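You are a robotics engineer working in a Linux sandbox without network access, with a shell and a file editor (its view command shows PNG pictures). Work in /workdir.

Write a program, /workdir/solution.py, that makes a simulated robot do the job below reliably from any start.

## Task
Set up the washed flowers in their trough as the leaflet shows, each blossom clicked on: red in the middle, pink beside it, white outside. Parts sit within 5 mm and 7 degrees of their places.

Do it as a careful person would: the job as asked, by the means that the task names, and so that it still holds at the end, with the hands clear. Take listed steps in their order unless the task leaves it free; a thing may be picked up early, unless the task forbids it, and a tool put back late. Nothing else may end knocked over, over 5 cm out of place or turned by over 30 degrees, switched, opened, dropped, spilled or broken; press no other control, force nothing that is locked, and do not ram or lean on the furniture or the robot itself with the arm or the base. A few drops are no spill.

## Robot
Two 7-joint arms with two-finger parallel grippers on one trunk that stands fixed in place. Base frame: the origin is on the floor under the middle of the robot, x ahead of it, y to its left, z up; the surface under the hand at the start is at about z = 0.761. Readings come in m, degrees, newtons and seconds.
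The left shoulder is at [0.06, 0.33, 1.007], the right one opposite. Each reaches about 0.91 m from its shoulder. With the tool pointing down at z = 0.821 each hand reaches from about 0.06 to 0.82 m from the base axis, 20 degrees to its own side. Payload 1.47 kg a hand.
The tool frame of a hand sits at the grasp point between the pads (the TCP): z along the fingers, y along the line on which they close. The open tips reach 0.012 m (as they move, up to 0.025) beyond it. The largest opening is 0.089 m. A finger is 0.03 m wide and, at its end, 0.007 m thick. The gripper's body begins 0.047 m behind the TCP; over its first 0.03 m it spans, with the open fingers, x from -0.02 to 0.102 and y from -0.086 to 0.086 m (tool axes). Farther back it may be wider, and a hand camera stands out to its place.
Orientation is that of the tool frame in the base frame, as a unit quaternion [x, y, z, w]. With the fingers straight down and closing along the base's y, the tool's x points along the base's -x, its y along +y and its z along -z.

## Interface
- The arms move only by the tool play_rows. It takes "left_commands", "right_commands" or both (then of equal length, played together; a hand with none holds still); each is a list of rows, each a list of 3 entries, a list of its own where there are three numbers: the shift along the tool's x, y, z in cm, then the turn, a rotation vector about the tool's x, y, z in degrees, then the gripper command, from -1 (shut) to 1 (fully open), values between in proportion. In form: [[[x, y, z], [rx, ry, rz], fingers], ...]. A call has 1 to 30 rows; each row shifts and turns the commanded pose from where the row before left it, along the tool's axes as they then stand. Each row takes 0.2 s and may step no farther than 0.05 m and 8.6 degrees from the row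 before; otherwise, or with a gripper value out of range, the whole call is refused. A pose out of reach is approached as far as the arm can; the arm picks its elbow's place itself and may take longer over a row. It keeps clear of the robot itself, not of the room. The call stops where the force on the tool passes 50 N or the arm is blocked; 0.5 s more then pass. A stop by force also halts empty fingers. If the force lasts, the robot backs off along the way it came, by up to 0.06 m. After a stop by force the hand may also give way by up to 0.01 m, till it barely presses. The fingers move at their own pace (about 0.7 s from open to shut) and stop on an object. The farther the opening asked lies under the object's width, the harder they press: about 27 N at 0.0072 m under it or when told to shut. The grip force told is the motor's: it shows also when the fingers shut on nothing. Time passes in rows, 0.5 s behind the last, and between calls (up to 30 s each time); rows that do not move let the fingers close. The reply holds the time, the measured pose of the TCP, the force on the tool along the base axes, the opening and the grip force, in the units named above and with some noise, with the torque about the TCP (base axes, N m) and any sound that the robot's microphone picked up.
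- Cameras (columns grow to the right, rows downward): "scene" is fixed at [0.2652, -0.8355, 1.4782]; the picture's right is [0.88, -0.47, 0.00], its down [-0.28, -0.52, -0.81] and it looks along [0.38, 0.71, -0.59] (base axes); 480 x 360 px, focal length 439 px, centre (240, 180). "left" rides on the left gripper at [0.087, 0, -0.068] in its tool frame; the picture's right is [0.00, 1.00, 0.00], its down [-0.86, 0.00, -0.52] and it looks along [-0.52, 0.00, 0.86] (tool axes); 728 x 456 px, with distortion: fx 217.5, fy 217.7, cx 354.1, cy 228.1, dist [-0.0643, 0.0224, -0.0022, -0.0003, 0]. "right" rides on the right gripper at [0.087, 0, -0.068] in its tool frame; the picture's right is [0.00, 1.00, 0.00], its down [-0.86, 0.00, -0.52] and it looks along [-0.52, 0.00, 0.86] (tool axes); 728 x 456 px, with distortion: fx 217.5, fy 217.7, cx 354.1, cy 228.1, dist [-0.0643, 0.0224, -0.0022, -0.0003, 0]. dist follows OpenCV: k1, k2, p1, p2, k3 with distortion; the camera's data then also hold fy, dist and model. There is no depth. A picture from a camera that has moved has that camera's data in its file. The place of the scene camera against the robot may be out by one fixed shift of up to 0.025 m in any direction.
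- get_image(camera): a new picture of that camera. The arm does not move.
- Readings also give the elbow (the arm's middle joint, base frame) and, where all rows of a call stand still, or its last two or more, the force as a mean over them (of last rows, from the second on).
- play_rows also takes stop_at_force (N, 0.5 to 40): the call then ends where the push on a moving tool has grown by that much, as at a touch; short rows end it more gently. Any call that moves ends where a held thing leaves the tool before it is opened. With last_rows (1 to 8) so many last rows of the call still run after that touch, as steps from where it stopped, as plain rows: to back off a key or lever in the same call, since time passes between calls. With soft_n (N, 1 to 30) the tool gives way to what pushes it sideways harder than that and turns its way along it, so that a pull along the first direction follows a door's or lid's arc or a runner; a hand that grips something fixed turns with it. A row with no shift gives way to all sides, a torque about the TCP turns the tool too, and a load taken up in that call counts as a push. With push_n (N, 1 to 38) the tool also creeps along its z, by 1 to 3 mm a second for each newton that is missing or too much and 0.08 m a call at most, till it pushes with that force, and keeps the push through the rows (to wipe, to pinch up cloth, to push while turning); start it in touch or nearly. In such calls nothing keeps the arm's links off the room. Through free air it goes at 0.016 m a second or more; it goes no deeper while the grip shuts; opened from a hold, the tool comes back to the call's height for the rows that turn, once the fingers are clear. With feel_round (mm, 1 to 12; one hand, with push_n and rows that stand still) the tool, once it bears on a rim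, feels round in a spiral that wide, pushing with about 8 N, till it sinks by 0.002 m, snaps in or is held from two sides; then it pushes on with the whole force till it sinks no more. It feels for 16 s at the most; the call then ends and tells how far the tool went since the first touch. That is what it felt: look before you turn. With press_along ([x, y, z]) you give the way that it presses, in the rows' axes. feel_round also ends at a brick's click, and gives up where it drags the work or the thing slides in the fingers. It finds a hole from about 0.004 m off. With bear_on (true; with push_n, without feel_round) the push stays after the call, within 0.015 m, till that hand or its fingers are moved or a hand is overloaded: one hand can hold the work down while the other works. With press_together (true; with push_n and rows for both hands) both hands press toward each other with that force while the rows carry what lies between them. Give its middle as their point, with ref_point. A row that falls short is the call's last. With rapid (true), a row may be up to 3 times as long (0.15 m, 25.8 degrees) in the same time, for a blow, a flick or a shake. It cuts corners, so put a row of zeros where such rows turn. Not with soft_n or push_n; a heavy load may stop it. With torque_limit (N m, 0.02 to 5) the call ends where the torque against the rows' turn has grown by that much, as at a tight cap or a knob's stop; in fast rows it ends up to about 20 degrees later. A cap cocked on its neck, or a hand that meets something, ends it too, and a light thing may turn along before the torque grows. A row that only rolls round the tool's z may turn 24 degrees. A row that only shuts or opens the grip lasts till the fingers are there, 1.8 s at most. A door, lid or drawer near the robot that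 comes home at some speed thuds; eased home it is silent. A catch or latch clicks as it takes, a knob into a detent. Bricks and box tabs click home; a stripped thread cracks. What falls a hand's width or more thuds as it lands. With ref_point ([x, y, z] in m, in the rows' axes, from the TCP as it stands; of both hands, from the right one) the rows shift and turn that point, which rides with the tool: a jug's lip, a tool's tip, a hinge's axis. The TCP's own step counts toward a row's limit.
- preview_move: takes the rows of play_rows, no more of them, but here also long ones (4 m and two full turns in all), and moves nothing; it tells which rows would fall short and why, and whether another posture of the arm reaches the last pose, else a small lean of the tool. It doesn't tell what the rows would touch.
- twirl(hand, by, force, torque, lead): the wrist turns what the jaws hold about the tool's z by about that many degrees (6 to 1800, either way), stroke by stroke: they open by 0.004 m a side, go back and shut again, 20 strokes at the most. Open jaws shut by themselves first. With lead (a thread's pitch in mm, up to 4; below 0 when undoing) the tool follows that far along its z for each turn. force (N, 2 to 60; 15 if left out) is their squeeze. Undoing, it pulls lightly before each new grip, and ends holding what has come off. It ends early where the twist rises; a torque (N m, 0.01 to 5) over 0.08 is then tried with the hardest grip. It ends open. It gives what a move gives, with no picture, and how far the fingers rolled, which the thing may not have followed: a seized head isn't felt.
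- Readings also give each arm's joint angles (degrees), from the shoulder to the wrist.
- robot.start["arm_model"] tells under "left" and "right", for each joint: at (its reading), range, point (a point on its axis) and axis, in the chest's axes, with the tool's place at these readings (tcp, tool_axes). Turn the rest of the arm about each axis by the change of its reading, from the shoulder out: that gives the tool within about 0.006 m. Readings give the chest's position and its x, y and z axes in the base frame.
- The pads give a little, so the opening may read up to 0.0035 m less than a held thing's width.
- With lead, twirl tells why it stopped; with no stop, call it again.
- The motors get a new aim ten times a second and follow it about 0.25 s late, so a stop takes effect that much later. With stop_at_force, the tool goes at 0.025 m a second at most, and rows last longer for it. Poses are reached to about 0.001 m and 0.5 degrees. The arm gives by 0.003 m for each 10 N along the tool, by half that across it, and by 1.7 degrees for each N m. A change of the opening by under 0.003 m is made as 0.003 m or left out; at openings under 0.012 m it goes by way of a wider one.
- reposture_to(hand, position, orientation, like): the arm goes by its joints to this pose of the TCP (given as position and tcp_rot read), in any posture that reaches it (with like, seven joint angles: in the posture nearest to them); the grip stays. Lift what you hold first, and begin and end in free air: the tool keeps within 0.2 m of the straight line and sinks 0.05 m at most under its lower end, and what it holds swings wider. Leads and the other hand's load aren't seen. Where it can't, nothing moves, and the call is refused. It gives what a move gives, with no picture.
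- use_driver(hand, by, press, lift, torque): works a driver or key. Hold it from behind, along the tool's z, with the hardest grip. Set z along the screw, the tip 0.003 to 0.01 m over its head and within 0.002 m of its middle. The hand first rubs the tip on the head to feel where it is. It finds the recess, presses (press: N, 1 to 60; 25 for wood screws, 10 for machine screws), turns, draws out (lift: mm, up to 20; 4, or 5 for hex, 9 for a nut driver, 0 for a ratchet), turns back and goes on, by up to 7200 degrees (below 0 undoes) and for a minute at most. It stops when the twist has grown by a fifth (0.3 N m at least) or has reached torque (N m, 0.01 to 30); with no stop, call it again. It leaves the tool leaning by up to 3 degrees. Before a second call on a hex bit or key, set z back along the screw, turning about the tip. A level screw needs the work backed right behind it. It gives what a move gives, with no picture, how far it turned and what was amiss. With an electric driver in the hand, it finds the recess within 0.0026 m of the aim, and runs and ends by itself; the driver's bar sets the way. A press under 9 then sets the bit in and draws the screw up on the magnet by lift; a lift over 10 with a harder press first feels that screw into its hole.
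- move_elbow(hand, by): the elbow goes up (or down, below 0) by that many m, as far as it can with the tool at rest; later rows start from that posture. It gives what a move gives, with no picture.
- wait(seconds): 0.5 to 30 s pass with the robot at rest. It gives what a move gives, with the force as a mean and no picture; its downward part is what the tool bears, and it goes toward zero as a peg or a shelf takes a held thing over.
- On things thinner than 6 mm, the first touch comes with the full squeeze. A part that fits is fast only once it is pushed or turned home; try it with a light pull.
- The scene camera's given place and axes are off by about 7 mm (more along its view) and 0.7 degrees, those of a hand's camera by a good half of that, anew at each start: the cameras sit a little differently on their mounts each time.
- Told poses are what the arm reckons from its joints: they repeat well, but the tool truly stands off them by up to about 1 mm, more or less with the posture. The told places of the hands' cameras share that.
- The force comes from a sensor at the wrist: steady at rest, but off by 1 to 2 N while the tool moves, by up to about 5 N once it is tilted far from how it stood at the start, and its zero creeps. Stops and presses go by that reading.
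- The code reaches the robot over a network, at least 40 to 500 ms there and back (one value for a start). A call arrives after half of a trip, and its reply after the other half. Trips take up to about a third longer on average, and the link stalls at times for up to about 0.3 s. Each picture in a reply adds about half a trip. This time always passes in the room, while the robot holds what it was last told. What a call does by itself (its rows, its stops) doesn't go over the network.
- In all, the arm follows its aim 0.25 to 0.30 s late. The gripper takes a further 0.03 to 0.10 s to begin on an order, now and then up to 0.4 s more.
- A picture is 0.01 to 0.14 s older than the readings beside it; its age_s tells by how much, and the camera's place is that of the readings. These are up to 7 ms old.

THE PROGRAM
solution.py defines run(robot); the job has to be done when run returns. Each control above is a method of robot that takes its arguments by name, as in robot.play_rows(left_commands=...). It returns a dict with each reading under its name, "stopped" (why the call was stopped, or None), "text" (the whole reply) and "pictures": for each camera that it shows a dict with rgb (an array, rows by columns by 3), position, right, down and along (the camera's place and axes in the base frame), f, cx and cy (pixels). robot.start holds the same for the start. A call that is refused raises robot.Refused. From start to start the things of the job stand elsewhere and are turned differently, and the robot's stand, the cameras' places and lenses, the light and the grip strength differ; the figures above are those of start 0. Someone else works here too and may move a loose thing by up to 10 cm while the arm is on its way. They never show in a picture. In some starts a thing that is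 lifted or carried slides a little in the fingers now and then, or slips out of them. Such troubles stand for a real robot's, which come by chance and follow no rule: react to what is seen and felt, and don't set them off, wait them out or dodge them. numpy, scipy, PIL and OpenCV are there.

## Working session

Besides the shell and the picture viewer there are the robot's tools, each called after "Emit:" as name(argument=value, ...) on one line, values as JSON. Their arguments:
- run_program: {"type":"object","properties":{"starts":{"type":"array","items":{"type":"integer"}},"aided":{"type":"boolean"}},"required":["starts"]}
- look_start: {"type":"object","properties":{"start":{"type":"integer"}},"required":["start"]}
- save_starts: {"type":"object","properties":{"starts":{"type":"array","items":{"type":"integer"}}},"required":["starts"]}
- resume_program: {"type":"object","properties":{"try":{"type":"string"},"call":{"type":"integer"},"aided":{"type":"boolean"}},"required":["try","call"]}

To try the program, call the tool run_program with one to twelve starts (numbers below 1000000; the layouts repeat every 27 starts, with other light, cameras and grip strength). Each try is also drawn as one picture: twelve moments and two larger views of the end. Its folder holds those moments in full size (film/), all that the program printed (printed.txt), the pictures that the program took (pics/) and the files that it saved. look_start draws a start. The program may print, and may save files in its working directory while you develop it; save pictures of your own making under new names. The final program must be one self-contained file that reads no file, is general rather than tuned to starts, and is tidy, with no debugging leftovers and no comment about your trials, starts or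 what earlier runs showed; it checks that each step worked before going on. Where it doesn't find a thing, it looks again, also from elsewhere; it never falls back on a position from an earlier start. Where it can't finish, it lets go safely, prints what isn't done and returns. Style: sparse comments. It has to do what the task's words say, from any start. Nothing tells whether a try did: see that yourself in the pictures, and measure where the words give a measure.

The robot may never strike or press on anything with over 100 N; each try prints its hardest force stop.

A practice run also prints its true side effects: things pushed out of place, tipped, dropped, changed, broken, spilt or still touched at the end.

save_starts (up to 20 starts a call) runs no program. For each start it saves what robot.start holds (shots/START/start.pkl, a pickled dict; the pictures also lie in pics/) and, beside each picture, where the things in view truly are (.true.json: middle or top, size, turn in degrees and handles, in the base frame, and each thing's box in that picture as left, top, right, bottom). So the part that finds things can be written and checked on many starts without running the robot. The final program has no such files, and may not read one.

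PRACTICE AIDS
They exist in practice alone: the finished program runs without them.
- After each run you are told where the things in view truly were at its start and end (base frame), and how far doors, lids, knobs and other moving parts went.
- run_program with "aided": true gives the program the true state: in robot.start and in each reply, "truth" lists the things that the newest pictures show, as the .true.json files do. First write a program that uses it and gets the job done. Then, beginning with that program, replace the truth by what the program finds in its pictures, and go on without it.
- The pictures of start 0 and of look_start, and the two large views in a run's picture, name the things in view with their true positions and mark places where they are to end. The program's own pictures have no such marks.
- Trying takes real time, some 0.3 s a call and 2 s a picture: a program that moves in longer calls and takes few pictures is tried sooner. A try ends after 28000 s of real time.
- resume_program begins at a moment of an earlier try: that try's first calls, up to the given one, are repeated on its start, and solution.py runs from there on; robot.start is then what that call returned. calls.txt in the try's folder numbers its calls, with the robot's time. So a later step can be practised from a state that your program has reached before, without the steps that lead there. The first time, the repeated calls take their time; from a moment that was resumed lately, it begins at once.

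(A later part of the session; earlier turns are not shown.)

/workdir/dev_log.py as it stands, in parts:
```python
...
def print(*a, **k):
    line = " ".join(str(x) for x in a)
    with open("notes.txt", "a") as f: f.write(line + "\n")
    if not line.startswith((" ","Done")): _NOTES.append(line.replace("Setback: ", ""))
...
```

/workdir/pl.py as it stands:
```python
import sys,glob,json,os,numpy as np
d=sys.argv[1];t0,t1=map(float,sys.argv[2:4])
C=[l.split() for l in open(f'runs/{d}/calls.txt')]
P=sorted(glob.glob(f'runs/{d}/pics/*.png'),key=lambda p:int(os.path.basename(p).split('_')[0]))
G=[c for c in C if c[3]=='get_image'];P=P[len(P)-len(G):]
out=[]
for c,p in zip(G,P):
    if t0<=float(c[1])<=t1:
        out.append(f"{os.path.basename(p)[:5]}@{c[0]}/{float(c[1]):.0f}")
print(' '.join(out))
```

Emit:
run_program(starts=[236,238,242,245,246,247,248,249,250,251,252,253], aided=false)

```text
start 236: the program ran to its end; ended at 959 s after 392 calls; force stops 0; side effects: none; picture: runs/034_start236/film.png
truly, at the start (base frame, m): stem holder middle [0.408, -0.216, 0.802], turned 90.0 degrees; leafy stem middle [0.543, 0.168, 0.777], turned 166.0 degrees; leafy stem middle [0.485, 0.382, 0.769], turned -72.0 degrees; leafy stem middle [0.608, 0.127, 0.776], turned 121.0 degrees; leafy stem middle [0.508, 0.049, 0.777], turned 113.0 degrees; leafy stem middle [0.505, 0.118, 0.777], turned -91.0 degrees; white blossom middle [0.556, -0.292, 0.783], turned -91.0 degrees; pink blossom middle [0.485, -0.255, 0.783], turned 166.0 degrees; red blossom middle [0.623, -0.384, 0.783], turned 177.0 degrees; pink blossom middle [0.58, -0.226, 0.783], turned 165.0 degrees; white blossom middle [0.508, -0.385, 0.783], turned 180.0 degrees; flower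 board middle [0.524, -0.048, 0.775], turned -89.0 degrees; flower trough middle [0.584, -0.046, 0.787], turned -89.0 degrees
truly, at the end (base frame, m): stem holder middle [0.583, -0.046, 0.808], turned 92.0 degrees; leafy stem middle [0.585, -0.09, 0.875], turned -104.0 degrees; leafy stem middle [0.582, -0.001, 0.875], turned -58.0 degrees; leafy stem middle [0.585, -0.132, 0.862], turned 37.0 degrees; leafy stem middle [0.584, -0.046, 0.886], turned 98.0 degrees; leafy stem middle [0.581, 0.04, 0.862], turned 39.0 degrees; white blossom middle [0.58, 0.076, 0.943], turned -166.0 degrees; pink blossom middle [0.581, 0.019, 0.962], turned -177.0 degrees; red blossom middle [0.584, -0.046, 0.975], turned -92.0 degrees; pink blossom middle [0.586, -0.11, 0.962], turned -118.0 degrees; white blossom middle [0.585, -0.168, 0.943], turned 154.0 degrees; tall wardrobe door middle [0.57, 0.81, 1.017], turned to 0.0 degrees (shut 0.0, open 100.0)
truly, parts that move: tall wardrobe door turns from 0 (shut) to 100 (open) degrees: 0 at the start, 0 to 0 on the way, 0 at the end
Done: holder in the trough.
Done: middle stem.
Done: inner left stem.
Done: inner right stem.
Done: outer left stem.
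Done: outer right stem.
Done: middle red blossom.
Done: inner left pink blossom.
Done: inner right pink blossom.
Done: outer left white blossom.
Done: outer right white blossom.
Done: middle flower upright.
The flowers are set up.

start 238: the program ran to its end; ended at 1766 s after 776 calls; force stops 0; side effects: none; picture: runs/034_start238/film.png
truly, at the start (base frame, m): stem holder middle [0.496, -0.05, 0.803], turned 103.0 degrees; leafy stem middle [0.551, 0.169, 0.778], turned -67.0 degrees; leafy stem middle [0.46, 0.152, 0.773], turned 124.0 degrees; leafy stem middle [0.656, 0.146, 0.777], turned -58.0 degrees; leafy stem middle [0.562, 0.098, 0.778], turned -39.0 degrees; leafy stem middle [0.466, 0.292, 0.776], turned 57.0 degrees; white blossom middle [0.668, -0.264, 0.784], turned -86.0 degrees; pink blossom middle [0.601, -0.235, 0.784], turned -16.0 degrees; red blossom middle [0.701, -0.37, 0.784], turned 149.0 degrees; pink blossom middle [0.662, -0.185, 0.784], turned -86.0 degrees; white blossom middle [0.506, -0.298, 0.784], turned -118.0 degrees; flower board middle [0.585, -0.02, 0.776], turned -86.0 degrees; flower trough middle [0.645, -0.015, 0.788], turned -86.0 degrees
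truly, at the end (base frame, m): stem holder middle [0.644, -0.015, 0.809], turned 94.0 degrees; leafy stem middle [0.651, -0.1, 0.863], turned -47.0 degrees; leafy stem middle [0.644, -0.014, 0.887], turned 83.0 degrees; leafy stem middle [0.638, 0.071, 0.863], turned 146.0 degrees; leafy stem middle [0.641, 0.03, 0.877], turned -4.0 degrees; leafy stem middle [0.648, -0.059, 0.877], turned 52.0 degrees; white blossom middle [0.635, 0.107, 0.944], turned -46.0 degrees; pink blossom middle [0.64, 0.05, 0.963], turned 79.0 degrees; red blossom middle [0.644, -0.014, 0.977], turned 108.0 degrees; pink blossom middle [0.65, -0.079, 0.963], turned -82.0 degrees; white blossom middle [0.653, -0.137, 0.944], turned 98.0 degrees
truly, parts that move: tall wardrobe door turns from 0 (shut) to 100 (open) degrees: 0 at the start, 0 to 0 on the way, 0 at the end
Done: holder in the trough.
Done: middle stem.
Setback: the stem slipped out of the fingers.
Done: inner left stem.
Done: inner right stem.
Done: outer left stem.
Setback: the left arm fell short.
Done: outer right stem.
Done: middle red blossom.
Done: inner left pink blossom.
Done: inner right pink blossom.
Setback: the white blossom is no longer under the hand.
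Setback: the white blossom slipped out of the fingers.
Done: outer left white blossom.
Done: outer right white blossom.
Done: middle flower upright.
The flowers are set up.

start 242: the program ran to its end; ended at 1008 s after 443 calls; force stops 0; side effects: none; picture: runs/034_start242/film.png
truly, at the start (base frame, m): stem holder middle [0.45, -0.1, 0.812], turned -107.0 degrees; leafy stem middle [0.443, 0.251, 0.787], turned 130.0 degrees; leafy stem middle [0.45, 0.08, 0.787], turned 140.0 degrees; leafy stem middle [0.632, 0.102, 0.784], turned -76.0 degrees; leafy stem middle [0.589, 0.287, 0.854], turned 130.0 degrees; leafy stem middle [0.408, 0.133, 0.782], turned -78.0 degrees; white blossom middle [0.638, -0.335, 0.793], turned 66.0 degrees; pink blossom middle [0.429, -0.285, 0.793], turned 131.0 degrees; red blossom middle [0.599, -0.417, 0.793], turned -170.0 degrees; pink blossom middle [0.549, -0.24, 0.793], turned 108.0 degrees; white blossom middle [0.522, -0.386, 0.793], turned -50.0 degrees; flower board middle [0.529, -0.066, 0.785], turned -87.0 degrees; flower trough middle [0.589, -0.063, 0.797], turned -87.0 degrees
truly, at the end (base frame, m): stem holder middle [0.589, -0.062, 0.818], turned -87.0 degrees; leafy stem middle [0.591, -0.107, 0.885], turned 87.0 degrees; leafy stem middle [0.586, -0.018, 0.885], turned -69.0 degrees; leafy stem middle [0.592, -0.148, 0.872], turned 63.0 degrees; leafy stem middle [0.588, -0.062, 0.896], turned 163.0 degrees; leafy stem middle [0.585, 0.024, 0.872], turned -24.0 degrees; white blossom middle [0.593, -0.184, 0.953], turned -34.0 degrees; pink blossom middle [0.592, -0.127, 0.972], turned 121.0 degrees; red blossom middle [0.588, -0.062, 0.985], turned -135.0 degrees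; pink blossom middle [0.585, 0.002, 0.972], turned 123.0 degrees; white blossom middle [0.583, 0.06, 0.953], turned -16.0 degrees; tall wardrobe door middle [0.55, 0.793, 1.027], turned to 0.0 degrees (shut 0.0, open 100.0)
truly, parts that move: tall wardrobe door turns from 0 (shut) to 100 (open) degrees: 0 at the start, 0 to 0 on the way, 0 at the end
Setback: the holder slipped out of the fingers.
Done: holder in the trough.
Done: middle stem.
Done: inner left stem.
Done: inner right stem.
Done: outer left stem.
Done: outer right stem.
Done: middle red blossom.
Done: inner left pink blossom.
Done: inner right pink blossom.
Done: outer left white blossom.
Done: outer right white blossom.
Done: middle flower upright.
The flowers are set up.

start 245: the program ran to its end; ended at 1246 s after 553 calls; force stops 0; side effects: none; picture: runs/034_start245/film.png
truly, at the start (base frame, m): stem holder middle [0.436, -0.087, 0.807], turned -74.0 degrees; leafy stem middle [0.501, 0.125, 0.782], turned -96.0 degrees; leafy stem middle [0.587, 0.165, 0.782], turned -164.0 degrees; leafy stem middle [0.483, 0.388, 0.774], turned -79.0 degrees; leafy stem middle [0.484, 0.083, 0.782], turned 55.0 degrees; leafy stem middle [0.494, 0.171, 0.782], turned 44.0 degrees; white blossom middle [0.653, -0.235, 0.788], turned 43.0 degrees; pink blossom middle [0.44, -0.245, 0.788], turned -92.0 degrees; red blossom middle [0.592, -0.339, 0.788], turned -88.0 degrees; pink blossom middle [0.585, -0.153, 0.788], turned 47.0 degrees; white blossom middle [0.518, -0.258, 0.788], turned -97.0 degrees; flower board middle [0.535, -0.013, 0.78], turned -88.0 degrees; flower trough middle [0.595, -0.011, 0.791], turned -88.0 degrees
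truly, at the end (base frame, m): stem holder middle [0.596, -0.011, 0.813], turned -88.0 degrees; leafy stem middle [0.595, 0.034, 0.88], turned 84.0 degrees; leafy stem middle [0.599, -0.097, 0.866], turned -89.0 degrees; leafy stem middle [0.593, 0.075, 0.866], turned -12.0 degrees; leafy stem middle [0.597, -0.055, 0.88], turned 62.0 degrees; leafy stem middle [0.596, -0.011, 0.891], turned 66.0 degrees; white blossom middle [0.6, -0.133, 0.948], turned 28.0 degrees; pink blossom middle [0.595, 0.054, 0.967], turned 59.0 degrees; red blossom middle [0.596, -0.011, 0.98], turned -56.0 degrees; pink blossom middle [0.598, -0.075, 0.967], turned 33.0 degrees; white blossom middle [0.591, 0.112, 0.948], turned -170.0 degrees
Done: holder in the trough.
Done: middle stem.
Done: inner left stem.
Done: inner right stem.
Done: outer left stem.
Setback: the fingers did not get hold of the stem.
Setback: the fingers did not get hold of the stem.
Setback: the fingers did not get hold of the stem.
Done: outer right stem.
Done: middle red blossom.
Done: inner left pink blossom.
Done: inner right pink blossom.
Done: outer left white blossom.
Done: outer right white blossom.
Done: middle flower upright.
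The flowers are set up.

start 246: the program ran to its end; ended at 1021 s after 443 calls; force stops 0; side effects: none; picture: runs/034_start246/film.png
truly, at the start (base frame, m): stem holder middle [0.517, -0.022, 0.808], turned -116.0 degrees; leafy stem middle [0.527, 0.243, 0.799], turned -112.0 degrees; leafy stem middle [0.506, 0.158, 0.783], turned 108.0 degrees; leafy stem middle [0.67, 0.158, 0.78], turned -95.0 degrees; leafy stem middle [0.508, 0.201, 0.784], turned -35.0 degrees; leafy stem middle [0.485, 0.294, 0.783], turned -5.0 degrees; white blossom middle [0.615, -0.257, 0.789], turned -91.0 degrees; pink blossom middle [0.439, -0.191, 0.789], turned 139.0 degrees; red blossom middle [0.638, -0.357, 0.789], turned 1.0 degrees; pink blossom middle [0.551, -0.149, 0.789], turned -178.0 degrees; white blossom middle [0.524, -0.295, 0.789], turned -91.0 degrees; flower trough middle [0.616, -0.007, 0.793], turned -91.0 degrees; flower board middle [0.556, -0.005, 0.781], turned -91.0 degrees
truly, at the end (base frame, m): stem holder middle [0.615, -0.005, 0.814], turned -92.0 degrees; leafy stem middle [0.615, -0.005, 0.892], turned 63.0 degrees; leafy stem middle [0.615, -0.049, 0.882], turned 73.0 degrees; leafy stem middle [0.613, -0.091, 0.868], turned 26.0 degrees; leafy stem middle [0.617, 0.04, 0.882], turned 55.0 degrees; leafy stem middle [0.617, 0.081, 0.868], turned -16.0 degrees; white blossom middle [0.613, -0.127, 0.949], turned -125.0 degrees; pink blossom middle [0.617, 0.06, 0.968], turned -179.0 degrees; red blossom middle [0.615, -0.005, 0.982], turned 30.0 degrees; pink blossom middle [0.615, -0.069, 0.968], turned 167.0 degrees; white blossom middle [0.618, 0.118, 0.949], turned -155.0 degrees
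Setback: the holder is not where it was seen.
Done: holder in the trough.
Done: middle stem.
Done: inner left stem.
Done: inner right stem.
Done: outer left stem.
Done: outer right stem.
Done: middle red blossom.
Done: inner left pink blossom.
Done: inner right pink blossom.
Done: outer left white blossom.
Done: outer right white blossom.
Done: middle flower upright.
The flowers are set up.

start 247: the program ran to its end; ended at 1026 s after 419 calls; force stops 0; side effects: none; picture: runs/034_start247/film.png
truly, at the start (base frame, m): stem holder middle [0.591, -0.007, 0.807], turned -90.0 degrees; leafy stem middle [0.759, 0.385, 0.774], turned 67.0 degrees; leafy stem middle [0.605, 0.125, 0.782], turned 47.0 degrees; leafy stem middle [0.568, 0.11, 0.786], turned 164.0 degrees; leafy stem middle [0.52, 0.018, 0.777], turned -32.0 degrees; leafy stem middle [0.615, 0.335, 0.782], turned 100.0 degrees; white blossom middle [0.708, -0.256, 0.788], turned -89.0 degrees; pink blossom middle [0.521, -0.277, 0.788], turned 96.0 degrees; red blossom middle [0.729, -0.355, 0.788], turned 7.0 degrees; pink blossom middle [0.641, -0.194, 0.788], turned -59.0 degrees; white blossom middle [0.619, -0.297, 0.788], turned -89.0 degrees; flower board middle [0.641, -0.006, 0.78], turned -89.0 degrees; flower trough middle [0.701, -0.006, 0.791], turned -89.0 degrees
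truly, at the end (base frame, m): stem holder middle [0.7, -0.005, 0.813], turned -89.0 degrees; leafy stem middle [0.699, 0.081, 0.866], turned 54.0 degrees; leafy stem middle [0.701, -0.049, 0.88], turned 74.0 degrees; leafy stem middle [0.699, -0.005, 0.891], turned -83.0 degrees; leafy stem middle [0.7, -0.091, 0.866], turned 14.0 degrees; leafy stem middle [0.699, 0.039, 0.88], turned 97.0 degrees; white blossom middle [0.7, -0.127, 0.948], turned -73.0 degrees; pink blossom middle [0.698, 0.06, 0.967], turned 95.0 degrees; red blossom middle [0.699, -0.005, 0.98], turned 7.0 degrees; pink blossom middle [0.702, -0.069, 0.967], turned -59.0 degrees; white blossom middle [0.698, 0.117, 0.948], turned 15.0 degrees
Done: holder in the trough.
Done: middle stem.
Done: inner left stem.
Done: inner right stem.
Done: outer left stem.
Done: outer right stem.
Done: middle red blossom.
Done: inner left pink blossom.
Done: inner right pink blossom.
Done: outer left white blossom.
Done: outer right white blossom.
Done: middle flower upright.
The flowers are set up.

start 248: the program ran to its end; ended at 977 s after 394 calls; force stops 0; side effects: none; picture: runs/034_start248/film.png
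truly, at the start (base frame, m): stem holder middle [0.528, 0.168, 0.812], turned 98.0 degrees; leafy stem middle [0.583, 0.251, 0.787], turned 173.0 degrees; leafy stem middle [0.497, 0.384, 0.787], turned -35.0 degrees; leafy stem middle [0.472, 0.296, 0.79], turned -18.0 degrees; leafy stem middle [0.568, 0.049, 0.787], turned -1.0 degrees; leafy stem middle [0.631, 0.447, 0.784], turned -106.0 degrees; white blossom middle [0.71, -0.167, 0.793], turned 160.0 degrees; pink blossom middle [0.559, -0.135, 0.793], turned -72.0 degrees; red blossom middle [0.726, -0.282, 0.793], turned -90.0 degrees; pink blossom middle [0.683, -0.045, 0.793], turned 117.0 degrees; white blossom middle [0.593, -0.218, 0.793], turned 82.0 degrees; flower board middle [0.576, 0.083, 0.785], turned -84.0 degrees; flower trough middle [0.636, 0.089, 0.797], turned -84.0 degrees
truly, at the end (base frame, m): stem holder middle [0.636, 0.091, 0.818], turned 96.0 degrees; leafy stem middle [0.632, 0.135, 0.885], turned 110.0 degrees; leafy stem middle [0.64, 0.047, 0.885], turned 88.0 degrees; leafy stem middle [0.627, 0.176, 0.871], turned 105.0 degrees; leafy stem middle [0.636, 0.091, 0.896], turned 169.0 degrees; leafy stem middle [0.645, 0.005, 0.871], turned 79.0 degrees; white blossom middle [0.65, -0.031, 0.953], turned 167.0 degrees; pink blossom middle [0.63, 0.155, 0.972], turned 7.0 degrees; red blossom middle [0.636, 0.091, 0.985], turned -114.0 degrees; pink blossom middle [0.641, 0.026, 0.972], turned 110.0 degrees; white blossom middle [0.624, 0.213, 0.953], turned 178.0 degrees; flower board middle [0.576, 0.083, 0.785], turned -84.0 degrees
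Done: holder in the trough.
Done: middle stem.
Done: inner left stem.
Done: inner right stem.
Done: outer left stem.
Done: outer right stem.
Done: middle red blossom.
Done: inner left pink blossom.
Done: inner right pink blossom.
Done: outer left white blossom.
Done: outer right white blossom.
Done: middle flower upright.
The flowers are set up.

start 249: the program ran to its end; ended at 931 s after 380 calls; force stops 0; side effects: none; picture: runs/034_start249/film.png
truly, at the start (base frame, m): stem holder middle [0.497, 0.059, 0.81], turned 86.0 degrees; leafy stem middle [0.643, 0.198, 0.785], turned -144.0 degrees; leafy stem middle [0.513, 0.249, 0.785], turned -113.0 degrees; leafy stem middle [0.731, 0.254, 0.779], turned -65.0 degrees; leafy stem middle [0.627, 0.256, 0.803], turned -63.0 degrees; leafy stem middle [0.54, 0.35, 0.785], turned -17.0 degrees; white blossom middle [0.566, -0.133, 0.791], turned 36.0 degrees; pink blossom middle [0.463, -0.121, 0.791], turned 9.0 degrees; red blossom middle [0.577, -0.295, 0.791], turned -136.0 degrees; pink blossom middle [0.643, -0.073, 0.791], turned 95.0 degrees; white blossom middle [0.465, -0.244, 0.791], turned 122.0 degrees; flower trough middle [0.64, 0.06, 0.795], turned -93.0 degrees; flower board middle [0.58, 0.062, 0.783], turned -93.0 degrees; flower leaflet middle [0.816, -0.322, 0.897], turned -90.0 degrees
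truly, at the end (base frame, m): stem holder middle [0.641, 0.061, 0.816], turned 87.0 degrees; leafy stem middle [0.638, -0.024, 0.87], turned 150.0 degrees; leafy stem middle [0.64, 0.017, 0.883], turned 80.0 degrees; leafy stem middle [0.643, 0.106, 0.883], turned 21.0 degrees; leafy stem middle [0.645, 0.147, 0.87], turned 2.0 degrees; leafy stem middle [0.641, 0.062, 0.894], turned 78.0 degrees; white blossom middle [0.646, 0.184, 0.951], turned 45.0 degrees; pink blossom middle [0.644, 0.126, 0.97], turned 21.0 degrees; red blossom middle [0.641, 0.062, 0.983], turned 117.0 degrees; pink blossom middle [0.639, -0.003, 0.97], turned 92.0 degrees; white blossom middle [0.636, -0.061, 0.951], turned 73.0 degrees; flower leaflet middle [0.816, -0.322, 0.897], turned -90.0 degrees; flower board middle [0.58, 0.062, 0.783], turned -93.0 degrees
Done: holder in the trough.
Done: middle stem.
Done: inner left stem.
Done: inner right stem.
Done: outer left stem.
Done: outer right stem.
Done: middle red blossom.
Done: inner left pink blossom.
Done: inner right pink blossom.
Done: outer left white blossom.
Done: outer right white blossom.
Done: middle flower upright.
The flowers are set up.

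start 250: the program ran to its end; ended at 1169 s after 476 calls; force stops 0; side effects: none; picture: runs/034_start250/film.png
truly, at the start (base frame, m): stem holder middle [0.446, 0.214, 0.798], turned 7.0 degrees; leafy stem middle [0.405, 0.32, 0.773], turned -39.0 degrees; leafy stem middle [0.621, 0.312, 0.768], turned 166.0 degrees; leafy stem middle [0.469, 0.249, 0.774], turned 83.0 degrees; leafy stem middle [0.446, 0.383, 0.773], turned 133.0 degrees; leafy stem middle [0.459, 0.128, 0.773], turned -180.0 degrees; white blossom middle [0.561, -0.172, 0.779], turned -89.0 degrees; pink blossom middle [0.407, -0.122, 0.779], turned 103.0 degrees; red blossom middle [0.567, -0.295, 0.779], turned -11.0 degrees; pink blossom middle [0.537, -0.1, 0.779], turned 32.0 degrees; white blossom middle [0.416, -0.193, 0.779], turned -177.0 degrees; flower trough middle [0.55, 0.078, 0.783], turned -89.0 degrees; flower board middle [0.49, 0.076, 0.771], turned -89.0 degrees; flower leaflet middle [0.782, -0.272, 0.885], turned -92.0 degrees
truly, at the end (base frame, m): stem holder middle [0.549, 0.079, 0.804], turned -88.0 degrees; leafy stem middle [0.547, 0.165, 0.858], turned 123.0 degrees; leafy stem middle [0.552, -0.007, 0.858], turned 135.0 degrees; leafy stem middle [0.548, 0.124, 0.871], turned -142.0 degrees; leafy stem middle [0.55, 0.035, 0.871], turned 175.0 degrees; leafy stem middle [0.549, 0.079, 0.882], turned 124.0 degrees; white blossom middle [0.553, -0.043, 0.939], turned -104.0 degrees; pink blossom middle [0.548, 0.144, 0.958], turned -179.0 degrees; red blossom middle [0.549, 0.079, 0.971], turned 36.0 degrees; pink blossom middle [0.55, 0.015, 0.958], turned -25.0 degrees; white blossom middle [0.546, 0.201, 0.939],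 turned -86.0 degrees; flower board middle [0.49, 0.076, 0.771], turned -89.0 degrees; flower leaflet middle [0.782, -0.272, 0.885], turned -92.0 degrees; flower trough middle [0.55, 0.078, 0.783], turned -89.0 degrees
truly, parts that move: trigger turns from 0 (shut) to 22 (open) degrees: -0 at the start, -0 to -0 on the way, -0 at the end
Done: holder in the trough.
Done: middle stem.
Done: inner left stem.
Done: inner right stem.
Done: outer left stem.
Done: outer right stem.
Done: middle red blossom.
Setback: the left arm fell short.
Done: inner left pink blossom.
Done: inner right pink blossom.
Done: outer left white blossom.
Done: outer right white blossom.
Done: middle flower upright.
The flowers are set up.

start 251: the program ran to its end; ended at 1253 s after 484 calls; force stops 0; side effects: none; picture: runs/034_start251/film.png
truly, at the start (base frame, m): stem holder middle [0.538, 0.002, 0.801], turned 96.0 degrees; leafy stem middle [0.66, 0.232, 0.774], turned -42.0 degrees; leafy stem middle [0.453, 0.291, 0.77], turned 61.0 degrees; leafy stem middle [0.493, 0.351, 0.776], turned 13.0 degrees; leafy stem middle [0.687, 0.383, 0.775], turned 179.0 degrees; leafy stem middle [0.477, 0.19, 0.774], turned -121.0 degrees; white blossom middle [0.629, -0.201, 0.782], turned -174.0 degrees; pink blossom middle [0.566, -0.147, 0.782], turned 91.0 degrees; red blossom middle [0.621, -0.289, 0.782], turned 81.0 degrees; pink blossom middle [0.671, -0.129, 0.782], turned -139.0 degrees; white blossom middle [0.449, -0.235, 0.782], turned 67.0 degrees; flower board middle [0.56, 0.06, 0.774], turned -92.0 degrees; flower trough middle [0.62, 0.058, 0.785], turned -92.0 degrees
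truly, at the end (base frame, m): stem holder middle [0.62, 0.06, 0.807], turned 89.0 degrees; leafy stem middle [0.618, -0.026, 0.86], turned 24.0 degrees; leafy stem middle [0.622, 0.146, 0.86], turned 60.0 degrees; leafy stem middle [0.62, 0.104, 0.874], turned 97.0 degrees; leafy stem middle [0.619, 0.06, 0.885], turned 127.0 degrees; leafy stem middle [0.618, 0.015, 0.874], turned -11.0 degrees; white blossom middle [0.617, -0.062, 0.942], turned -176.0 degrees; pink blossom middle [0.62, 0.124, 0.961], turned 58.0 degrees; red blossom middle [0.619, 0.06, 0.974], turned 170.0 degrees; pink blossom middle [0.617, -0.005, 0.961], turned -154.0 degrees; white blossom middle [0.623, 0.182, 0.942], turned 109.0 degrees; flower board middle [0.56, 0.06, 0.774], turned -91.0 degrees
Done: holder in the trough.
Done: middle stem.
Done: inner left stem.
Setback: the stem slipped out of the fingers.
Done: inner right stem.
Done: outer left stem.
Done: outer right stem.
Done: middle red blossom.
Done: inner left pink blossom.
Done: inner right pink blossom.
Done: outer left white blossom.
Done: outer right white blossom.
Done: middle flower upright.
The flowers are set up.

start 252: the program ran to its end; ended at 945 s after 412 calls; force stops 0; side effects: none; picture: runs/034_start252/film.png
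truly, at the start (base frame, m): stem holder middle [0.443, 0.064, 0.805], turned -89.0 degrees; leafy stem middle [0.6, 0.308, 0.775], turned -152.0 degrees; leafy stem middle [0.527, 0.076, 0.779], turned -9.0 degrees; leafy stem middle [0.514, 0.34, 0.777], turned -2.0 degrees; leafy stem middle [0.614, 0.119, 0.777], turned -77.0 degrees; leafy stem middle [0.409, 0.212, 0.779], turned 174.0 degrees; white blossom middle [0.59, -0.254, 0.786], turned 69.0 degrees; pink blossom middle [0.51, -0.221, 0.786], turned -96.0 degrees; red blossom middle [0.605, -0.395, 0.786], turned -133.0 degrees; pink blossom middle [0.614, -0.174, 0.786], turned 100.0 degrees; white blossom middle [0.459, -0.392, 0.786], turned -66.0 degrees; flower board middle [0.523, -0.044, 0.778], turned -84.0 degrees; flower trough middle [0.583, -0.038, 0.789], turned -84.0 degrees
truly, at the end (base frame, m): stem holder middle [0.583, -0.039, 0.811], turned -84.0 degrees; leafy stem middle [0.573, 0.046, 0.864], turned 104.0 degrees; leafy stem middle [0.587, -0.084, 0.878], turned 35.0 degrees; leafy stem middle [0.582, -0.04, 0.889], turned 68.0 degrees; leafy stem middle [0.592, -0.125, 0.864], turned 66.0 degrees; leafy stem middle [0.578, 0.005, 0.878], turned 83.0 degrees; white blossom middle [0.569, 0.082, 0.946], turned 29.0 degrees; pink blossom middle [0.576, 0.025, 0.965], turned 165.0 degrees; red blossom middle [0.582, -0.04, 0.978], turned -99.0 degrees; pink blossom middle [0.59, -0.104, 0.965], turned 30.0 degrees; white blossom middle [0.597, -0.16, 0.946], turned -55.0 degrees; tall wardrobe door middle [0.5, 0.814, 1.02], turned to 0.0 degrees (shut 0.0, open 100.0); flower leaflet middle [0.825, -0.376, 0.891], turned -77.0 degrees
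truly, parts that move: tall wardrobe door turns from 0 (shut) to 100 (open) degrees: 0 at the start, 0 to 0 on the way, 0 at the end
Done: holder in the trough.
Done: middle stem.
Done: inner left stem.
Done: inner right stem.
Done: outer left stem.
Done: outer right stem.
Done: middle red blossom.
Done: inner left pink blossom.
Done: inner right pink blossom.
Done: outer left white blossom.
Done: outer right white blossom.
Done: middle flower upright.
The flowers are set up.

start 253: the program ran to its end; ended at 993 s after 405 calls; force stops 0; side effects: none; picture: runs/034_start253/film.png
truly, at the start (base frame, m): stem holder middle [0.593, -0.079, 0.796], turned -92.0 degrees; leafy stem middle [0.753, 0.297, 0.767], turned 44.0 degrees; leafy stem middle [0.771, 0.152, 0.768], turned -170.0 degrees; leafy stem middle [0.697, 0.05, 0.771], turned 116.0 degrees; leafy stem middle [0.639, 0.275, 0.768], turned -38.0 degrees; leafy stem middle [0.585, 0.071, 0.771], turned -118.0 degrees; white blossom middle [0.743, -0.325, 0.777], turned 127.0 degrees; pink blossom middle [0.628, -0.3, 0.777], turned 113.0 degrees; red blossom middle [0.701, -0.46, 0.777], turned 79.0 degrees; pink blossom middle [0.709, -0.231, 0.777], turned 94.0 degrees; white blossom middle [0.612, -0.41, 0.777], turned 81.0 degrees; tall wardrobe door middle [0.745, 0.772, 1.011], turned to 0.0 degrees (shut 0.0, open 100.0)
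truly, at the end (base frame, m): stem holder middle [0.702, -0.082, 0.802], turned -92.0 degrees; leafy stem middle [0.704, -0.038, 0.869], turned 58.0 degrees; leafy stem middle [0.699, -0.168, 0.855], turned 71.0 degrees; leafy stem middle [0.701, -0.127, 0.869], turned 73.0 degrees; leafy stem middle [0.706, 0.004, 0.855], turned 105.0 degrees; leafy stem middle [0.703, -0.082, 0.88], turned 33.0 degrees; white blossom middle [0.699, -0.205, 0.937], turned 128.0 degrees; pink blossom middle [0.706, -0.018, 0.956], turned 81.0 degrees; red blossom middle [0.703, -0.082, 0.969], turned 128.0 degrees; pink blossom middle [0.701, -0.147, 0.956], turned 77.0 degrees; white blossom middle [0.708, 0.04, 0.937], turned 96.0 degrees
truly, parts that move: tall wardrobe door turns from 0 (shut) to 100 (open) degrees: 0 at the start, 0 to 0 on the way, 0 at the end
Done: holder in the trough.
Done: middle stem.
Done: inner left stem.
Done: inner right stem.
Done: outer left stem.
Done: outer right stem.
Done: middle red blossom.
Done: inner left pink blossom.
Done: inner right pink blossom.
Done: outer left white blossom.
Done: outer right white blossom.
Done: middle flower upright.
The flowers are set up.
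```

```bash
cd /workdir && cat > sv.py <<'EOF'
import sys,subprocess
for d in sys.argv[1:]:
    P=subprocess.run(['python','pl.py',d,'100','9999'],capture_output=True,text=True).stdout.split()
    s=''.join(p[4] for p in P);C=[l.split() for l in open(f'runs/{d}/calls.txt')]
    for i in range(len(s)):
        if s[i:i+15]=='l'*7+'r'*8:
            a,b=(int(P[k].split('@')[1].split('/')[0]) for k in (i-1,i))
            print(d,P[i-4:i],' '.join(f'{c[0]}@{c[1]}{c[3][0]}' for c in C[a:b]))
EOF
python sv.py 034_start250; python sv.py 034_start238 | sed -n 2p; cat > solution.py <<'EOF'
def run(robot):
    print("\n".join(l for l in robot.start["text"].split("\n") if "position" in l or "angles" in l or "reach" in l or "width" in l))
EOF
```

```text
034_start250 ['308_r@265/634', '316_l@272/656', '323_l@278/673', '334_l@289/699'] 290@703.4p 291@705.6r 292@706.6p 293@708.9p 294@711.5r 295@712.9p 296@717.2p 297@721.9r 298@725.8p 299@726.1g
034_start238 ['389_r@344/778', '392_r@346/783', '397_r@351/795', '400_l@354/802'] 355@808.5p 356@810.2r 357@811.8p 358@814.9p 359@817.0r 360@824.2p 361@830.2p 362@833.6p 363@834.9p 364@836.7p 365@838.2p 366@843.9r 367@844.9p 368@848.6r 369@851.5p 370@851.6g
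```

Emit:
resume_program(try="034_start250", call=293)

```text
start 250: the program ran to its end; ended at 709 s after 0 calls; force stops 0; side effects: none; picture: runs/035_start250/film.png
truly, at the start (base frame, m): stem holder middle [0.446, 0.214, 0.798], turned 7.0 degrees; leafy stem middle [0.405, 0.32, 0.773], turned -39.0 degrees; leafy stem middle [0.621, 0.312, 0.768], turned 166.0 degrees; leafy stem middle [0.469, 0.249, 0.774], turned 83.0 degrees; leafy stem middle [0.446, 0.383, 0.773], turned 133.0 degrees; leafy stem middle [0.459, 0.128, 0.773], turned -180.0 degrees; white blossom middle [0.561, -0.172, 0.779], turned -89.0 degrees; pink blossom middle [0.407, -0.122, 0.779], turned 103.0 degrees; red blossom middle [0.567, -0.295, 0.779], turned -11.0 degrees; pink blossom middle [0.537, -0.1, 0.779], turned 32.0 degrees; white blossom middle [0.416, -0.193, 0.779], turned -177.0 degrees; flower trough middle [0.55, 0.078, 0.783], turned -89.0 degrees; flower board middle [0.49, 0.076, 0.771], turned -89.0 degrees; flower leaflet middle [0.782, -0.272, 0.885], turned -92.0 degrees
truly, at the end (base frame, m): stem holder middle [0.548, 0.078, 0.804], turned -89.0 degrees; leafy stem middle [0.546, 0.164, 0.858], turned 124.0 degrees; leafy stem middle [0.551, -0.007, 0.858], turned 134.0 degrees; leafy stem middle [0.548, 0.123, 0.871], turned -141.0 degrees; leafy stem middle [0.549, 0.034, 0.871], turned 174.0 degrees; leafy stem middle [0.548, 0.078, 0.882], turned 123.0 degrees; white blossom middle [0.561, -0.172, 0.779], turned -89.0 degrees; pink blossom middle [0.407, -0.122, 0.779], turned 103.0 degrees; red blossom middle [0.548, 0.078, 0.971], turned 36.0 degrees; pink blossom middle [0.537, -0.1, 0.779], turned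 32.0 degrees; white blossom middle [0.416, -0.193, 0.779], turned -177.0 degrees; flower trough middle [0.55, 0.078, 0.783], turned -89.0 degrees; flower board middle [0.49, 0.076, 0.771], turned -89.0 degrees; flower leaflet middle [0.782, -0.272, 0.885], turned -92.0 degrees; microfibre cloth middle [0.781, 0.133, 0.767], its own corners [[0.724, 0.195, 0.76], [0.721, 0.185, 0.766], [0.713, 0.183, 0.772], [0.729, 0.195, 0.777]], 28% lying open; tray middle [0.818, 0.1, 0.765], turned -89.0 degrees
left_position: [0.1886, 0.0141, 0.7582]
left_width: 0.0295
left_joint angles: [42.2, 13.7, 15.1, 140.4, 22.8, 46.6, 88.0]
right_position: [0.5602, -0.0403, 1.055]
right_width: 0.0599
right_joint angles: [27.3, 15.3, 7.8, 85.1, -12.0, 74.8, -134.7]
chest position: [0.0002, 0.0003, 1.007]
```

Emit:
resume_program(try="034_start250", call=296)

```text
start 250: the program ran to its end; ended at 717 s after 0 calls; force stops 0; side effects: none; picture: runs/036_start250/film.png
truly, at the start (base frame, m): stem holder middle [0.446, 0.214, 0.798], turned 7.0 degrees; leafy stem middle [0.405, 0.32, 0.773], turned -39.0 degrees; leafy stem middle [0.621, 0.312, 0.768], turned 166.0 degrees; leafy stem middle [0.469, 0.249, 0.774], turned 83.0 degrees; leafy stem middle [0.446, 0.383, 0.773], turned 133.0 degrees; leafy stem middle [0.459, 0.128, 0.773], turned -180.0 degrees; white blossom middle [0.561, -0.172, 0.779], turned -89.0 degrees; pink blossom middle [0.407, -0.122, 0.779], turned 103.0 degrees; red blossom middle [0.567, -0.295, 0.779], turned -11.0 degrees; pink blossom middle [0.537, -0.1, 0.779], turned 32.0 degrees; white blossom middle [0.416, -0.193, 0.779], turned -177.0 degrees; flower trough middle [0.55, 0.078, 0.783], turned -89.0 degrees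; flower board middle [0.49, 0.076, 0.771], turned -89.0 degrees; flower leaflet middle [0.782, -0.272, 0.885], turned -92.0 degrees
truly, at the end (base frame, m): stem holder middle [0.548, 0.078, 0.804], turned -89.0 degrees; leafy stem middle [0.546, 0.164, 0.858], turned 124.0 degrees; leafy stem middle [0.551, -0.007, 0.858], turned 134.0 degrees; leafy stem middle [0.548, 0.123, 0.871], turned -141.0 degrees; leafy stem middle [0.549, 0.034, 0.871], turned 174.0 degrees; leafy stem middle [0.548, 0.078, 0.882], turned 123.0 degrees; white blossom middle [0.561, -0.172, 0.779], turned -89.0 degrees; pink blossom middle [0.407, -0.122, 0.779], turned 103.0 degrees; red blossom middle [0.548, 0.078, 0.971], turned 36.0 degrees; pink blossom middle [0.537, -0.1, 0.779], turned 32.0 degrees; white blossom middle [0.416, -0.193, 0.779], turned -177.0 degrees; flower board middle [0.49, 0.076, 0.771], turned -89.0 degrees; flower trough middle [0.55, 0.078, 0.783], turned -89.0 degrees; flower leaflet middle [0.782, -0.272, 0.885], turned -92.0 degrees
left_position: [0.2134, -0.0367, 0.7988]
left_width: 0.0128
left_joint angles: [38.3, 15.6, 20.4, 128.9, 16.4, 54.5, 46.8]
right_position: [0.4208, -0.3994, 1.0397]
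right_width: 0.0599
right_joint angles: [-10.2, -21.7, -0.5, 126.4, -0.2, 75.3, -140.7]
chest position: [0.0001, 0.0002, 1.007]
```

```bash
cd /workdir && cat > solution.py <<'EOF'
def run(robot):
    print("\n".join(l for l in robot.start["text"].split("\n") if not l.startswith(("right_", "chest"))), robot.start.get("stopped"))
EOF
```

```text
(no output)
```

Emit:
resume_program(try="034_start250", call=293)

```text
start 250: the program ran to its end; ended at 709 s after 0 calls; force stops 0; side effects: none; picture: runs/037_start250/film.png
truly, at the start (base frame, m): stem holder middle [0.446, 0.214, 0.798], turned 7.0 degrees; leafy stem middle [0.405, 0.32, 0.773], turned -39.0 degrees; leafy stem middle [0.621, 0.312, 0.768], turned 166.0 degrees; leafy stem middle [0.469, 0.249, 0.774], turned 83.0 degrees; leafy stem middle [0.446, 0.383, 0.773], turned 133.0 degrees; leafy stem middle [0.459, 0.128, 0.773], turned -180.0 degrees; white blossom middle [0.561, -0.172, 0.779], turned -89.0 degrees; pink blossom middle [0.407, -0.122, 0.779], turned 103.0 degrees; red blossom middle [0.567, -0.295, 0.779], turned -11.0 degrees; pink blossom middle [0.537, -0.1, 0.779], turned 32.0 degrees; white blossom middle [0.416, -0.193, 0.779], turned -177.0 degrees; flower trough middle [0.55, 0.078, 0.783], turned -89.0 degrees; flower board middle [0.49, 0.076, 0.771], turned -89.0 degrees; flower leaflet middle [0.782, -0.272, 0.885], turned -92.0 degrees
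truly, at the end (base frame, m): stem holder middle [0.548, 0.078, 0.804], turned -89.0 degrees; leafy stem middle [0.546, 0.164, 0.858], turned 124.0 degrees; leafy stem middle [0.551, -0.007, 0.858], turned 134.0 degrees; leafy stem middle [0.548, 0.123, 0.871], turned -141.0 degrees; leafy stem middle [0.549, 0.034, 0.871], turned 174.0 degrees; leafy stem middle [0.548, 0.078, 0.882], turned 123.0 degrees; white blossom middle [0.561, -0.172, 0.779], turned -89.0 degrees; pink blossom middle [0.407, -0.122, 0.779], turned 103.0 degrees; red blossom middle [0.548, 0.078, 0.971], turned 36.0 degrees; pink blossom middle [0.537, -0.1, 0.779], turned 32.0 degrees; white blossom middle [0.416, -0.193, 0.779], turned -177.0 degrees; flower trough middle [0.55, 0.078, 0.783], turned -89.0 degrees; flower board middle [0.49, 0.076, 0.771], turned -89.0 degrees; flower leaflet middle [0.782, -0.272, 0.885], turned -92.0 degrees; microfibre cloth middle [0.781, 0.133, 0.767], its own corners [[0.724, 0.195, 0.76], [0.721, 0.185, 0.766], [0.713, 0.183, 0.772], [0.729, 0.195, 0.777]], 28% lying open; tray middle [0.818, 0.1, 0.765], turned -89.0 degrees
clock: 708.9
left_position: [0.1886, 0.0141, 0.7582]
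left_tcp_rot: [0.884, 0.406, -0.194, -0.124]
left_contact_force: [0.3, 1.2, 0.1]
left_ft_torque: [-0.15, 0.02, 0.06]
left_width: 0.0295
left_finger_force: 0.0
left_joint angles: [42.2, 13.7, 15.1, 140.4, 22.8, 46.6, 88.0]
left_elbow: [0.139, 0.24, 1.28]
right joints allow a turn about the tool's z of: [320.0, -40.0] None
```

Emit:
resume_program(try="034_start250", call=290)

```text
start 250: the program ran to its end; ended at 704 s after 0 calls; force stops 0; side effects: none; picture: runs/038_start250/film.png
truly, at the start (base frame, m): stem holder middle [0.446, 0.214, 0.798], turned 7.0 degrees; leafy stem middle [0.405, 0.32, 0.773], turned -39.0 degrees; leafy stem middle [0.621, 0.312, 0.768], turned 166.0 degrees; leafy stem middle [0.469, 0.249, 0.774], turned 83.0 degrees; leafy stem middle [0.446, 0.383, 0.773], turned 133.0 degrees; leafy stem middle [0.459, 0.128, 0.773], turned -180.0 degrees; white blossom middle [0.561, -0.172, 0.779], turned -89.0 degrees; pink blossom middle [0.407, -0.122, 0.779], turned 103.0 degrees; red blossom middle [0.567, -0.295, 0.779], turned -11.0 degrees; pink blossom middle [0.537, -0.1, 0.779], turned 32.0 degrees; white blossom middle [0.416, -0.193, 0.779], turned -177.0 degrees; flower trough middle [0.55, 0.078, 0.783], turned -89.0 degrees; flower board middle [0.49, 0.076, 0.771], turned -89.0 degrees; flower leaflet middle [0.782, -0.272, 0.885], turned -92.0 degrees
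truly, at the end (base frame, m): stem holder middle [0.548, 0.078, 0.804], turned -89.0 degrees; leafy stem middle [0.546, 0.164, 0.858], turned 124.0 degrees; leafy stem middle [0.551, -0.007, 0.858], turned 134.0 degrees; leafy stem middle [0.548, 0.123, 0.871], turned -141.0 degrees; leafy stem middle [0.549, 0.034, 0.871], turned 174.0 degrees; leafy stem middle [0.548, 0.078, 0.882], turned 123.0 degrees; white blossom middle [0.561, -0.172, 0.779], turned -89.0 degrees; pink blossom middle [0.407, -0.122, 0.779], turned 103.0 degrees; red blossom middle [0.548, 0.078, 0.971], turned 36.0 degrees; pink blossom middle [0.537, -0.1, 0.779], turned 32.0 degrees; white blossom middle [0.416, -0.193, 0.779], turned -177.0 degrees; flower trough middle [0.55, 0.078, 0.783], turned -89.0 degrees; flower board middle [0.49, 0.076, 0.771], turned -89.0 degrees; microfibre cloth middle [0.781, 0.133, 0.767], its own corners [[0.724, 0.195, 0.76], [0.721, 0.185, 0.766], [0.713, 0.183, 0.772], [0.729, 0.195, 0.777]], 28% lying open; tray middle [0.818, 0.1, 0.765], turned -89.0 degrees; spray head middle [0.929, 0.164, 0.882], turned -177.0 degrees
clock: 703.4
left_position: [0.2559, -0.0757, 0.8099]
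left_tcp_rot: [0.341, 0.832, -0.438, -0.019]
left_contact_force: [-0.6, -1.2, 2.3]
left_ft_torque: [0.34, -0.13, -0.02]
left_width: 0.0295
left_finger_force: 0.0
left_joint angles: [20.8, 13.0, 27.7, 142.1, 87.6, 41.0, 104.6]
left_elbow: [0.155, 0.268, 1.282]
left joints allow a turn about the tool's z of: [280.0, -70.0] None
```

Emit:
resume_program(try="034_start238", call=360)

```text
start 238: the program ran to its end; ended at 824 s after 0 calls; force stops 0; side effects: posy stem0 is still touched; picture: runs/039_start238/film.png
truly, at the start (base frame, m): stem holder middle [0.496, -0.05, 0.803], turned 103.0 degrees; leafy stem middle [0.551, 0.169, 0.778], turned -67.0 degrees; leafy stem middle [0.46, 0.152, 0.773], turned 124.0 degrees; leafy stem middle [0.656, 0.146, 0.777], turned -58.0 degrees; leafy stem middle [0.562, 0.098, 0.778], turned -39.0 degrees; leafy stem middle [0.466, 0.292, 0.776], turned 57.0 degrees; white blossom middle [0.668, -0.264, 0.784], turned -86.0 degrees; pink blossom middle [0.601, -0.235, 0.784], turned -16.0 degrees; red blossom middle [0.701, -0.37, 0.784], turned 149.0 degrees; pink blossom middle [0.662, -0.185, 0.784], turned -86.0 degrees; white blossom middle [0.506, -0.298, 0.784], turned -118.0 degrees; flower board middle [0.585, -0.02, 0.776], turned -86.0 degrees; flower trough middle [0.645, -0.015, 0.788], turned -86.0 degrees
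truly, at the end (base frame, m): stem holder middle [0.645, -0.016, 0.809], turned 94.0 degrees; leafy stem middle [0.545, -0.108, 0.836], turned 7.0 degrees; leafy stem middle [0.645, -0.016, 0.887], turned 83.0 degrees; leafy stem middle [0.639, 0.07, 0.863], turned 141.0 degrees; leafy stem middle [0.641, 0.029, 0.877], turned -12.0 degrees; leafy stem middle [0.649, -0.06, 0.877], turned 50.0 degrees; white blossom middle [0.668, -0.264, 0.784], turned -86.0 degrees; pink blossom middle [0.601, -0.235, 0.784], turned -16.0 degrees; red blossom middle [0.701, -0.37, 0.784], turned 149.0 degrees; pink blossom middle [0.662, -0.185, 0.784], turned -86.0 degrees; white blossom middle [0.506, -0.298, 0.784], turned -118.0 degrees; flower trough middle [0.644, -0.016, 0.788], turned -86.0 degrees; flower board middle [0.585, -0.02, 0.776], turned -86.0 degrees; microfibre cloth middle [0.873, 0.05, 0.772], its own corners [[0.813, 0.11, 0.766], [0.811, 0.1, 0.772], [0.803, 0.097, 0.777], [0.818, 0.11, 0.783]], 28% lying open; tray middle [0.911, 0.02, 0.77], turned -86.0 degrees; flower leaflet middle [0.87, -0.359, 0.89], turned -84.0 degrees
clock: 824.0
left_position: [0.4199, 0.3998, 1.0403]
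left_tcp_rot: [-0.423, 0.906, 0.0, 0.001]
left_contact_force: [0.8, 0.8, 0.3]
left_ft_torque: [-0.11, 0.12, 0.01]
left_width: 0.0176
left_finger_force: 0.0
left_joint angles: [-10.3, -21.9, -0.6, 126.5, -0.2, 75.3, -140.7]
left_elbow: [-0.0002, 0.3199, 1.2981]
right joints allow a turn about the tool's z of: [100.0, -250.0] None
```

Emit:
resume_program(try="034_start250", call=292)

```text
start 250: the program ran to its end; ended at 707 s after 0 calls; force stops 0; side effects: none; picture: runs/040_start250/film.png
truly, at the start (base frame, m): stem holder middle [0.446, 0.214, 0.798], turned 7.0 degrees; leafy stem middle [0.405, 0.32, 0.773], turned -39.0 degrees; leafy stem middle [0.621, 0.312, 0.768], turned 166.0 degrees; leafy stem middle [0.469, 0.249, 0.774], turned 83.0 degrees; leafy stem middle [0.446, 0.383, 0.773], turned 133.0 degrees; leafy stem middle [0.459, 0.128, 0.773], turned -180.0 degrees; white blossom middle [0.561, -0.172, 0.779], turned -89.0 degrees; pink blossom middle [0.407, -0.122, 0.779], turned 103.0 degrees; red blossom middle [0.567, -0.295, 0.779], turned -11.0 degrees; pink blossom middle [0.537, -0.1, 0.779], turned 32.0 degrees; white blossom middle [0.416, -0.193, 0.779], turned -177.0 degrees; flower trough middle [0.55, 0.078, 0.783], turned -89.0 degrees; flower board middle [0.49, 0.076, 0.771], turned -89.0 degrees; flower leaflet middle [0.782, -0.272, 0.885], turned -92.0 degrees
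truly, at the end (base frame, m): stem holder middle [0.548, 0.078, 0.804], turned -89.0 degrees; leafy stem middle [0.546, 0.164, 0.858], turned 124.0 degrees; leafy stem middle [0.551, -0.007, 0.858], turned 134.0 degrees; leafy stem middle [0.548, 0.123, 0.871], turned -141.0 degrees; leafy stem middle [0.549, 0.034, 0.871], turned 174.0 degrees; leafy stem middle [0.548, 0.078, 0.882], turned 123.0 degrees; white blossom middle [0.561, -0.172, 0.779], turned -89.0 degrees; pink blossom middle [0.407, -0.122, 0.779], turned 103.0 degrees; red blossom middle [0.548, 0.078, 0.971], turned 36.0 degrees; pink blossom middle [0.537, -0.1, 0.779], turned 32.0 degrees; white blossom middle [0.416, -0.193, 0.779], turned -177.0 degrees; flower trough middle [0.55, 0.078, 0.783], turned -89.0 degrees; flower board middle [0.49, 0.076, 0.771], turned -89.0 degrees; microfibre cloth middle [0.781, 0.133, 0.767], its own corners [[0.724, 0.195, 0.76], [0.721, 0.185, 0.766], [0.713, 0.183, 0.772], [0.729, 0.195, 0.777]], 28% lying open; tray middle [0.818, 0.1, 0.765], turned -89.0 degrees; spray head middle [0.929, 0.164, 0.882], turned -177.0 degrees
clock: 706.6
left_position: [0.1885, 0.0142, 0.7581]
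left_tcp_rot: [0.885, 0.405, -0.194, -0.125]
left_contact_force: [-0.1, 1.2, 0.2]
left_ft_torque: [-0.15, -0.04, 0.05]
left_width: 0.0295
left_finger_force: 0.0
left_joint angles: [42.2, 13.7, 15.1, 140.4, 22.8, 46.6, 88.0]
left_elbow: [0.139, 0.24, 1.28]
left hand out of reach, approached as far as the arm can: row 1 (row 1: the arm would meet the robot's body; short by 0.004 m and 3.0 degrees)
left joints allow a turn about the tool's z of: [40.0, -10.0] None
```

Emit:
resume_program(try="034_start238", call=357)

```text
start 238: the program ran to its end; ended at 812 s after 0 calls; force stops 0; side effects: posy stem0 is still touched; picture: runs/041_start238/film.png
truly, at the start (base frame, m): stem holder middle [0.496, -0.05, 0.803], turned 103.0 degrees; leafy stem middle [0.551, 0.169, 0.778], turned -67.0 degrees; leafy stem middle [0.46, 0.152, 0.773], turned 124.0 degrees; leafy stem middle [0.656, 0.146, 0.777], turned -58.0 degrees; leafy stem middle [0.562, 0.098, 0.778], turned -39.0 degrees; leafy stem middle [0.466, 0.292, 0.776], turned 57.0 degrees; white blossom middle [0.668, -0.264, 0.784], turned -86.0 degrees; pink blossom middle [0.601, -0.235, 0.784], turned -16.0 degrees; red blossom middle [0.701, -0.37, 0.784], turned 149.0 degrees; pink blossom middle [0.662, -0.185, 0.784], turned -86.0 degrees; white blossom middle [0.506, -0.298, 0.784], turned -118.0 degrees; flower board middle [0.585, -0.02, 0.776], turned -86.0 degrees; flower trough middle [0.645, -0.015, 0.788], turned -86.0 degrees
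truly, at the end (base frame, m): stem holder middle [0.645, -0.016, 0.809], turned 94.0 degrees; leafy stem middle [0.651, -0.121, 0.922], turned -51.0 degrees; leafy stem middle [0.645, -0.016, 0.887], turned 83.0 degrees; leafy stem middle [0.639, 0.07, 0.863], turned 141.0 degrees; leafy stem middle [0.641, 0.029, 0.877], turned -12.0 degrees; leafy stem middle [0.649, -0.06, 0.877], turned 50.0 degrees; white blossom middle [0.668, -0.264, 0.784], turned -86.0 degrees; pink blossom middle [0.601, -0.235, 0.784], turned -16.0 degrees; red blossom middle [0.701, -0.37, 0.784], turned 149.0 degrees; pink blossom middle [0.662, -0.185, 0.784], turned -86.0 degrees; white blossom middle [0.506, -0.298, 0.784], turned -118.0 degrees; flower trough middle [0.644, -0.016, 0.788], turned -86.0 degrees; flower board middle [0.585, -0.02, 0.776], turned -86.0 degrees; microfibre cloth middle [0.873, 0.05, 0.772], its own corners [[0.813, 0.11, 0.766], [0.811, 0.1, 0.772], [0.803, 0.097, 0.777], [0.818, 0.11, 0.783]], 28% lying open; tray middle [0.911, 0.02, 0.77], turned -86.0 degrees; flower leaflet middle [0.87, -0.359, 0.89], turned -84.0 degrees
clock: 811.6
left_position: [0.1095, -0.0489, 0.773]
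left_tcp_rot: [0.805, -0.216, -0.455, 0.315]
left_contact_force: [0.8, 1.1, 0.0]
left_ft_torque: [0.01, 0.05, 0.13]
left_width: 0.0176
left_finger_force: 0.0
left_joint angles: [50.9, 29.3, 0.8, 132.5, 65.1, 73.6, -31.7]
left_elbow: [0.1788, 0.1829, 1.2371]
left hand out of reach, approached as far as the arm can: row 4 (row 4: the arm would meet the robot's body; short by 0.013 m and 5.0 degrees)
left joints allow a turn about the tool's z of: [0.0, -120.0] None
```

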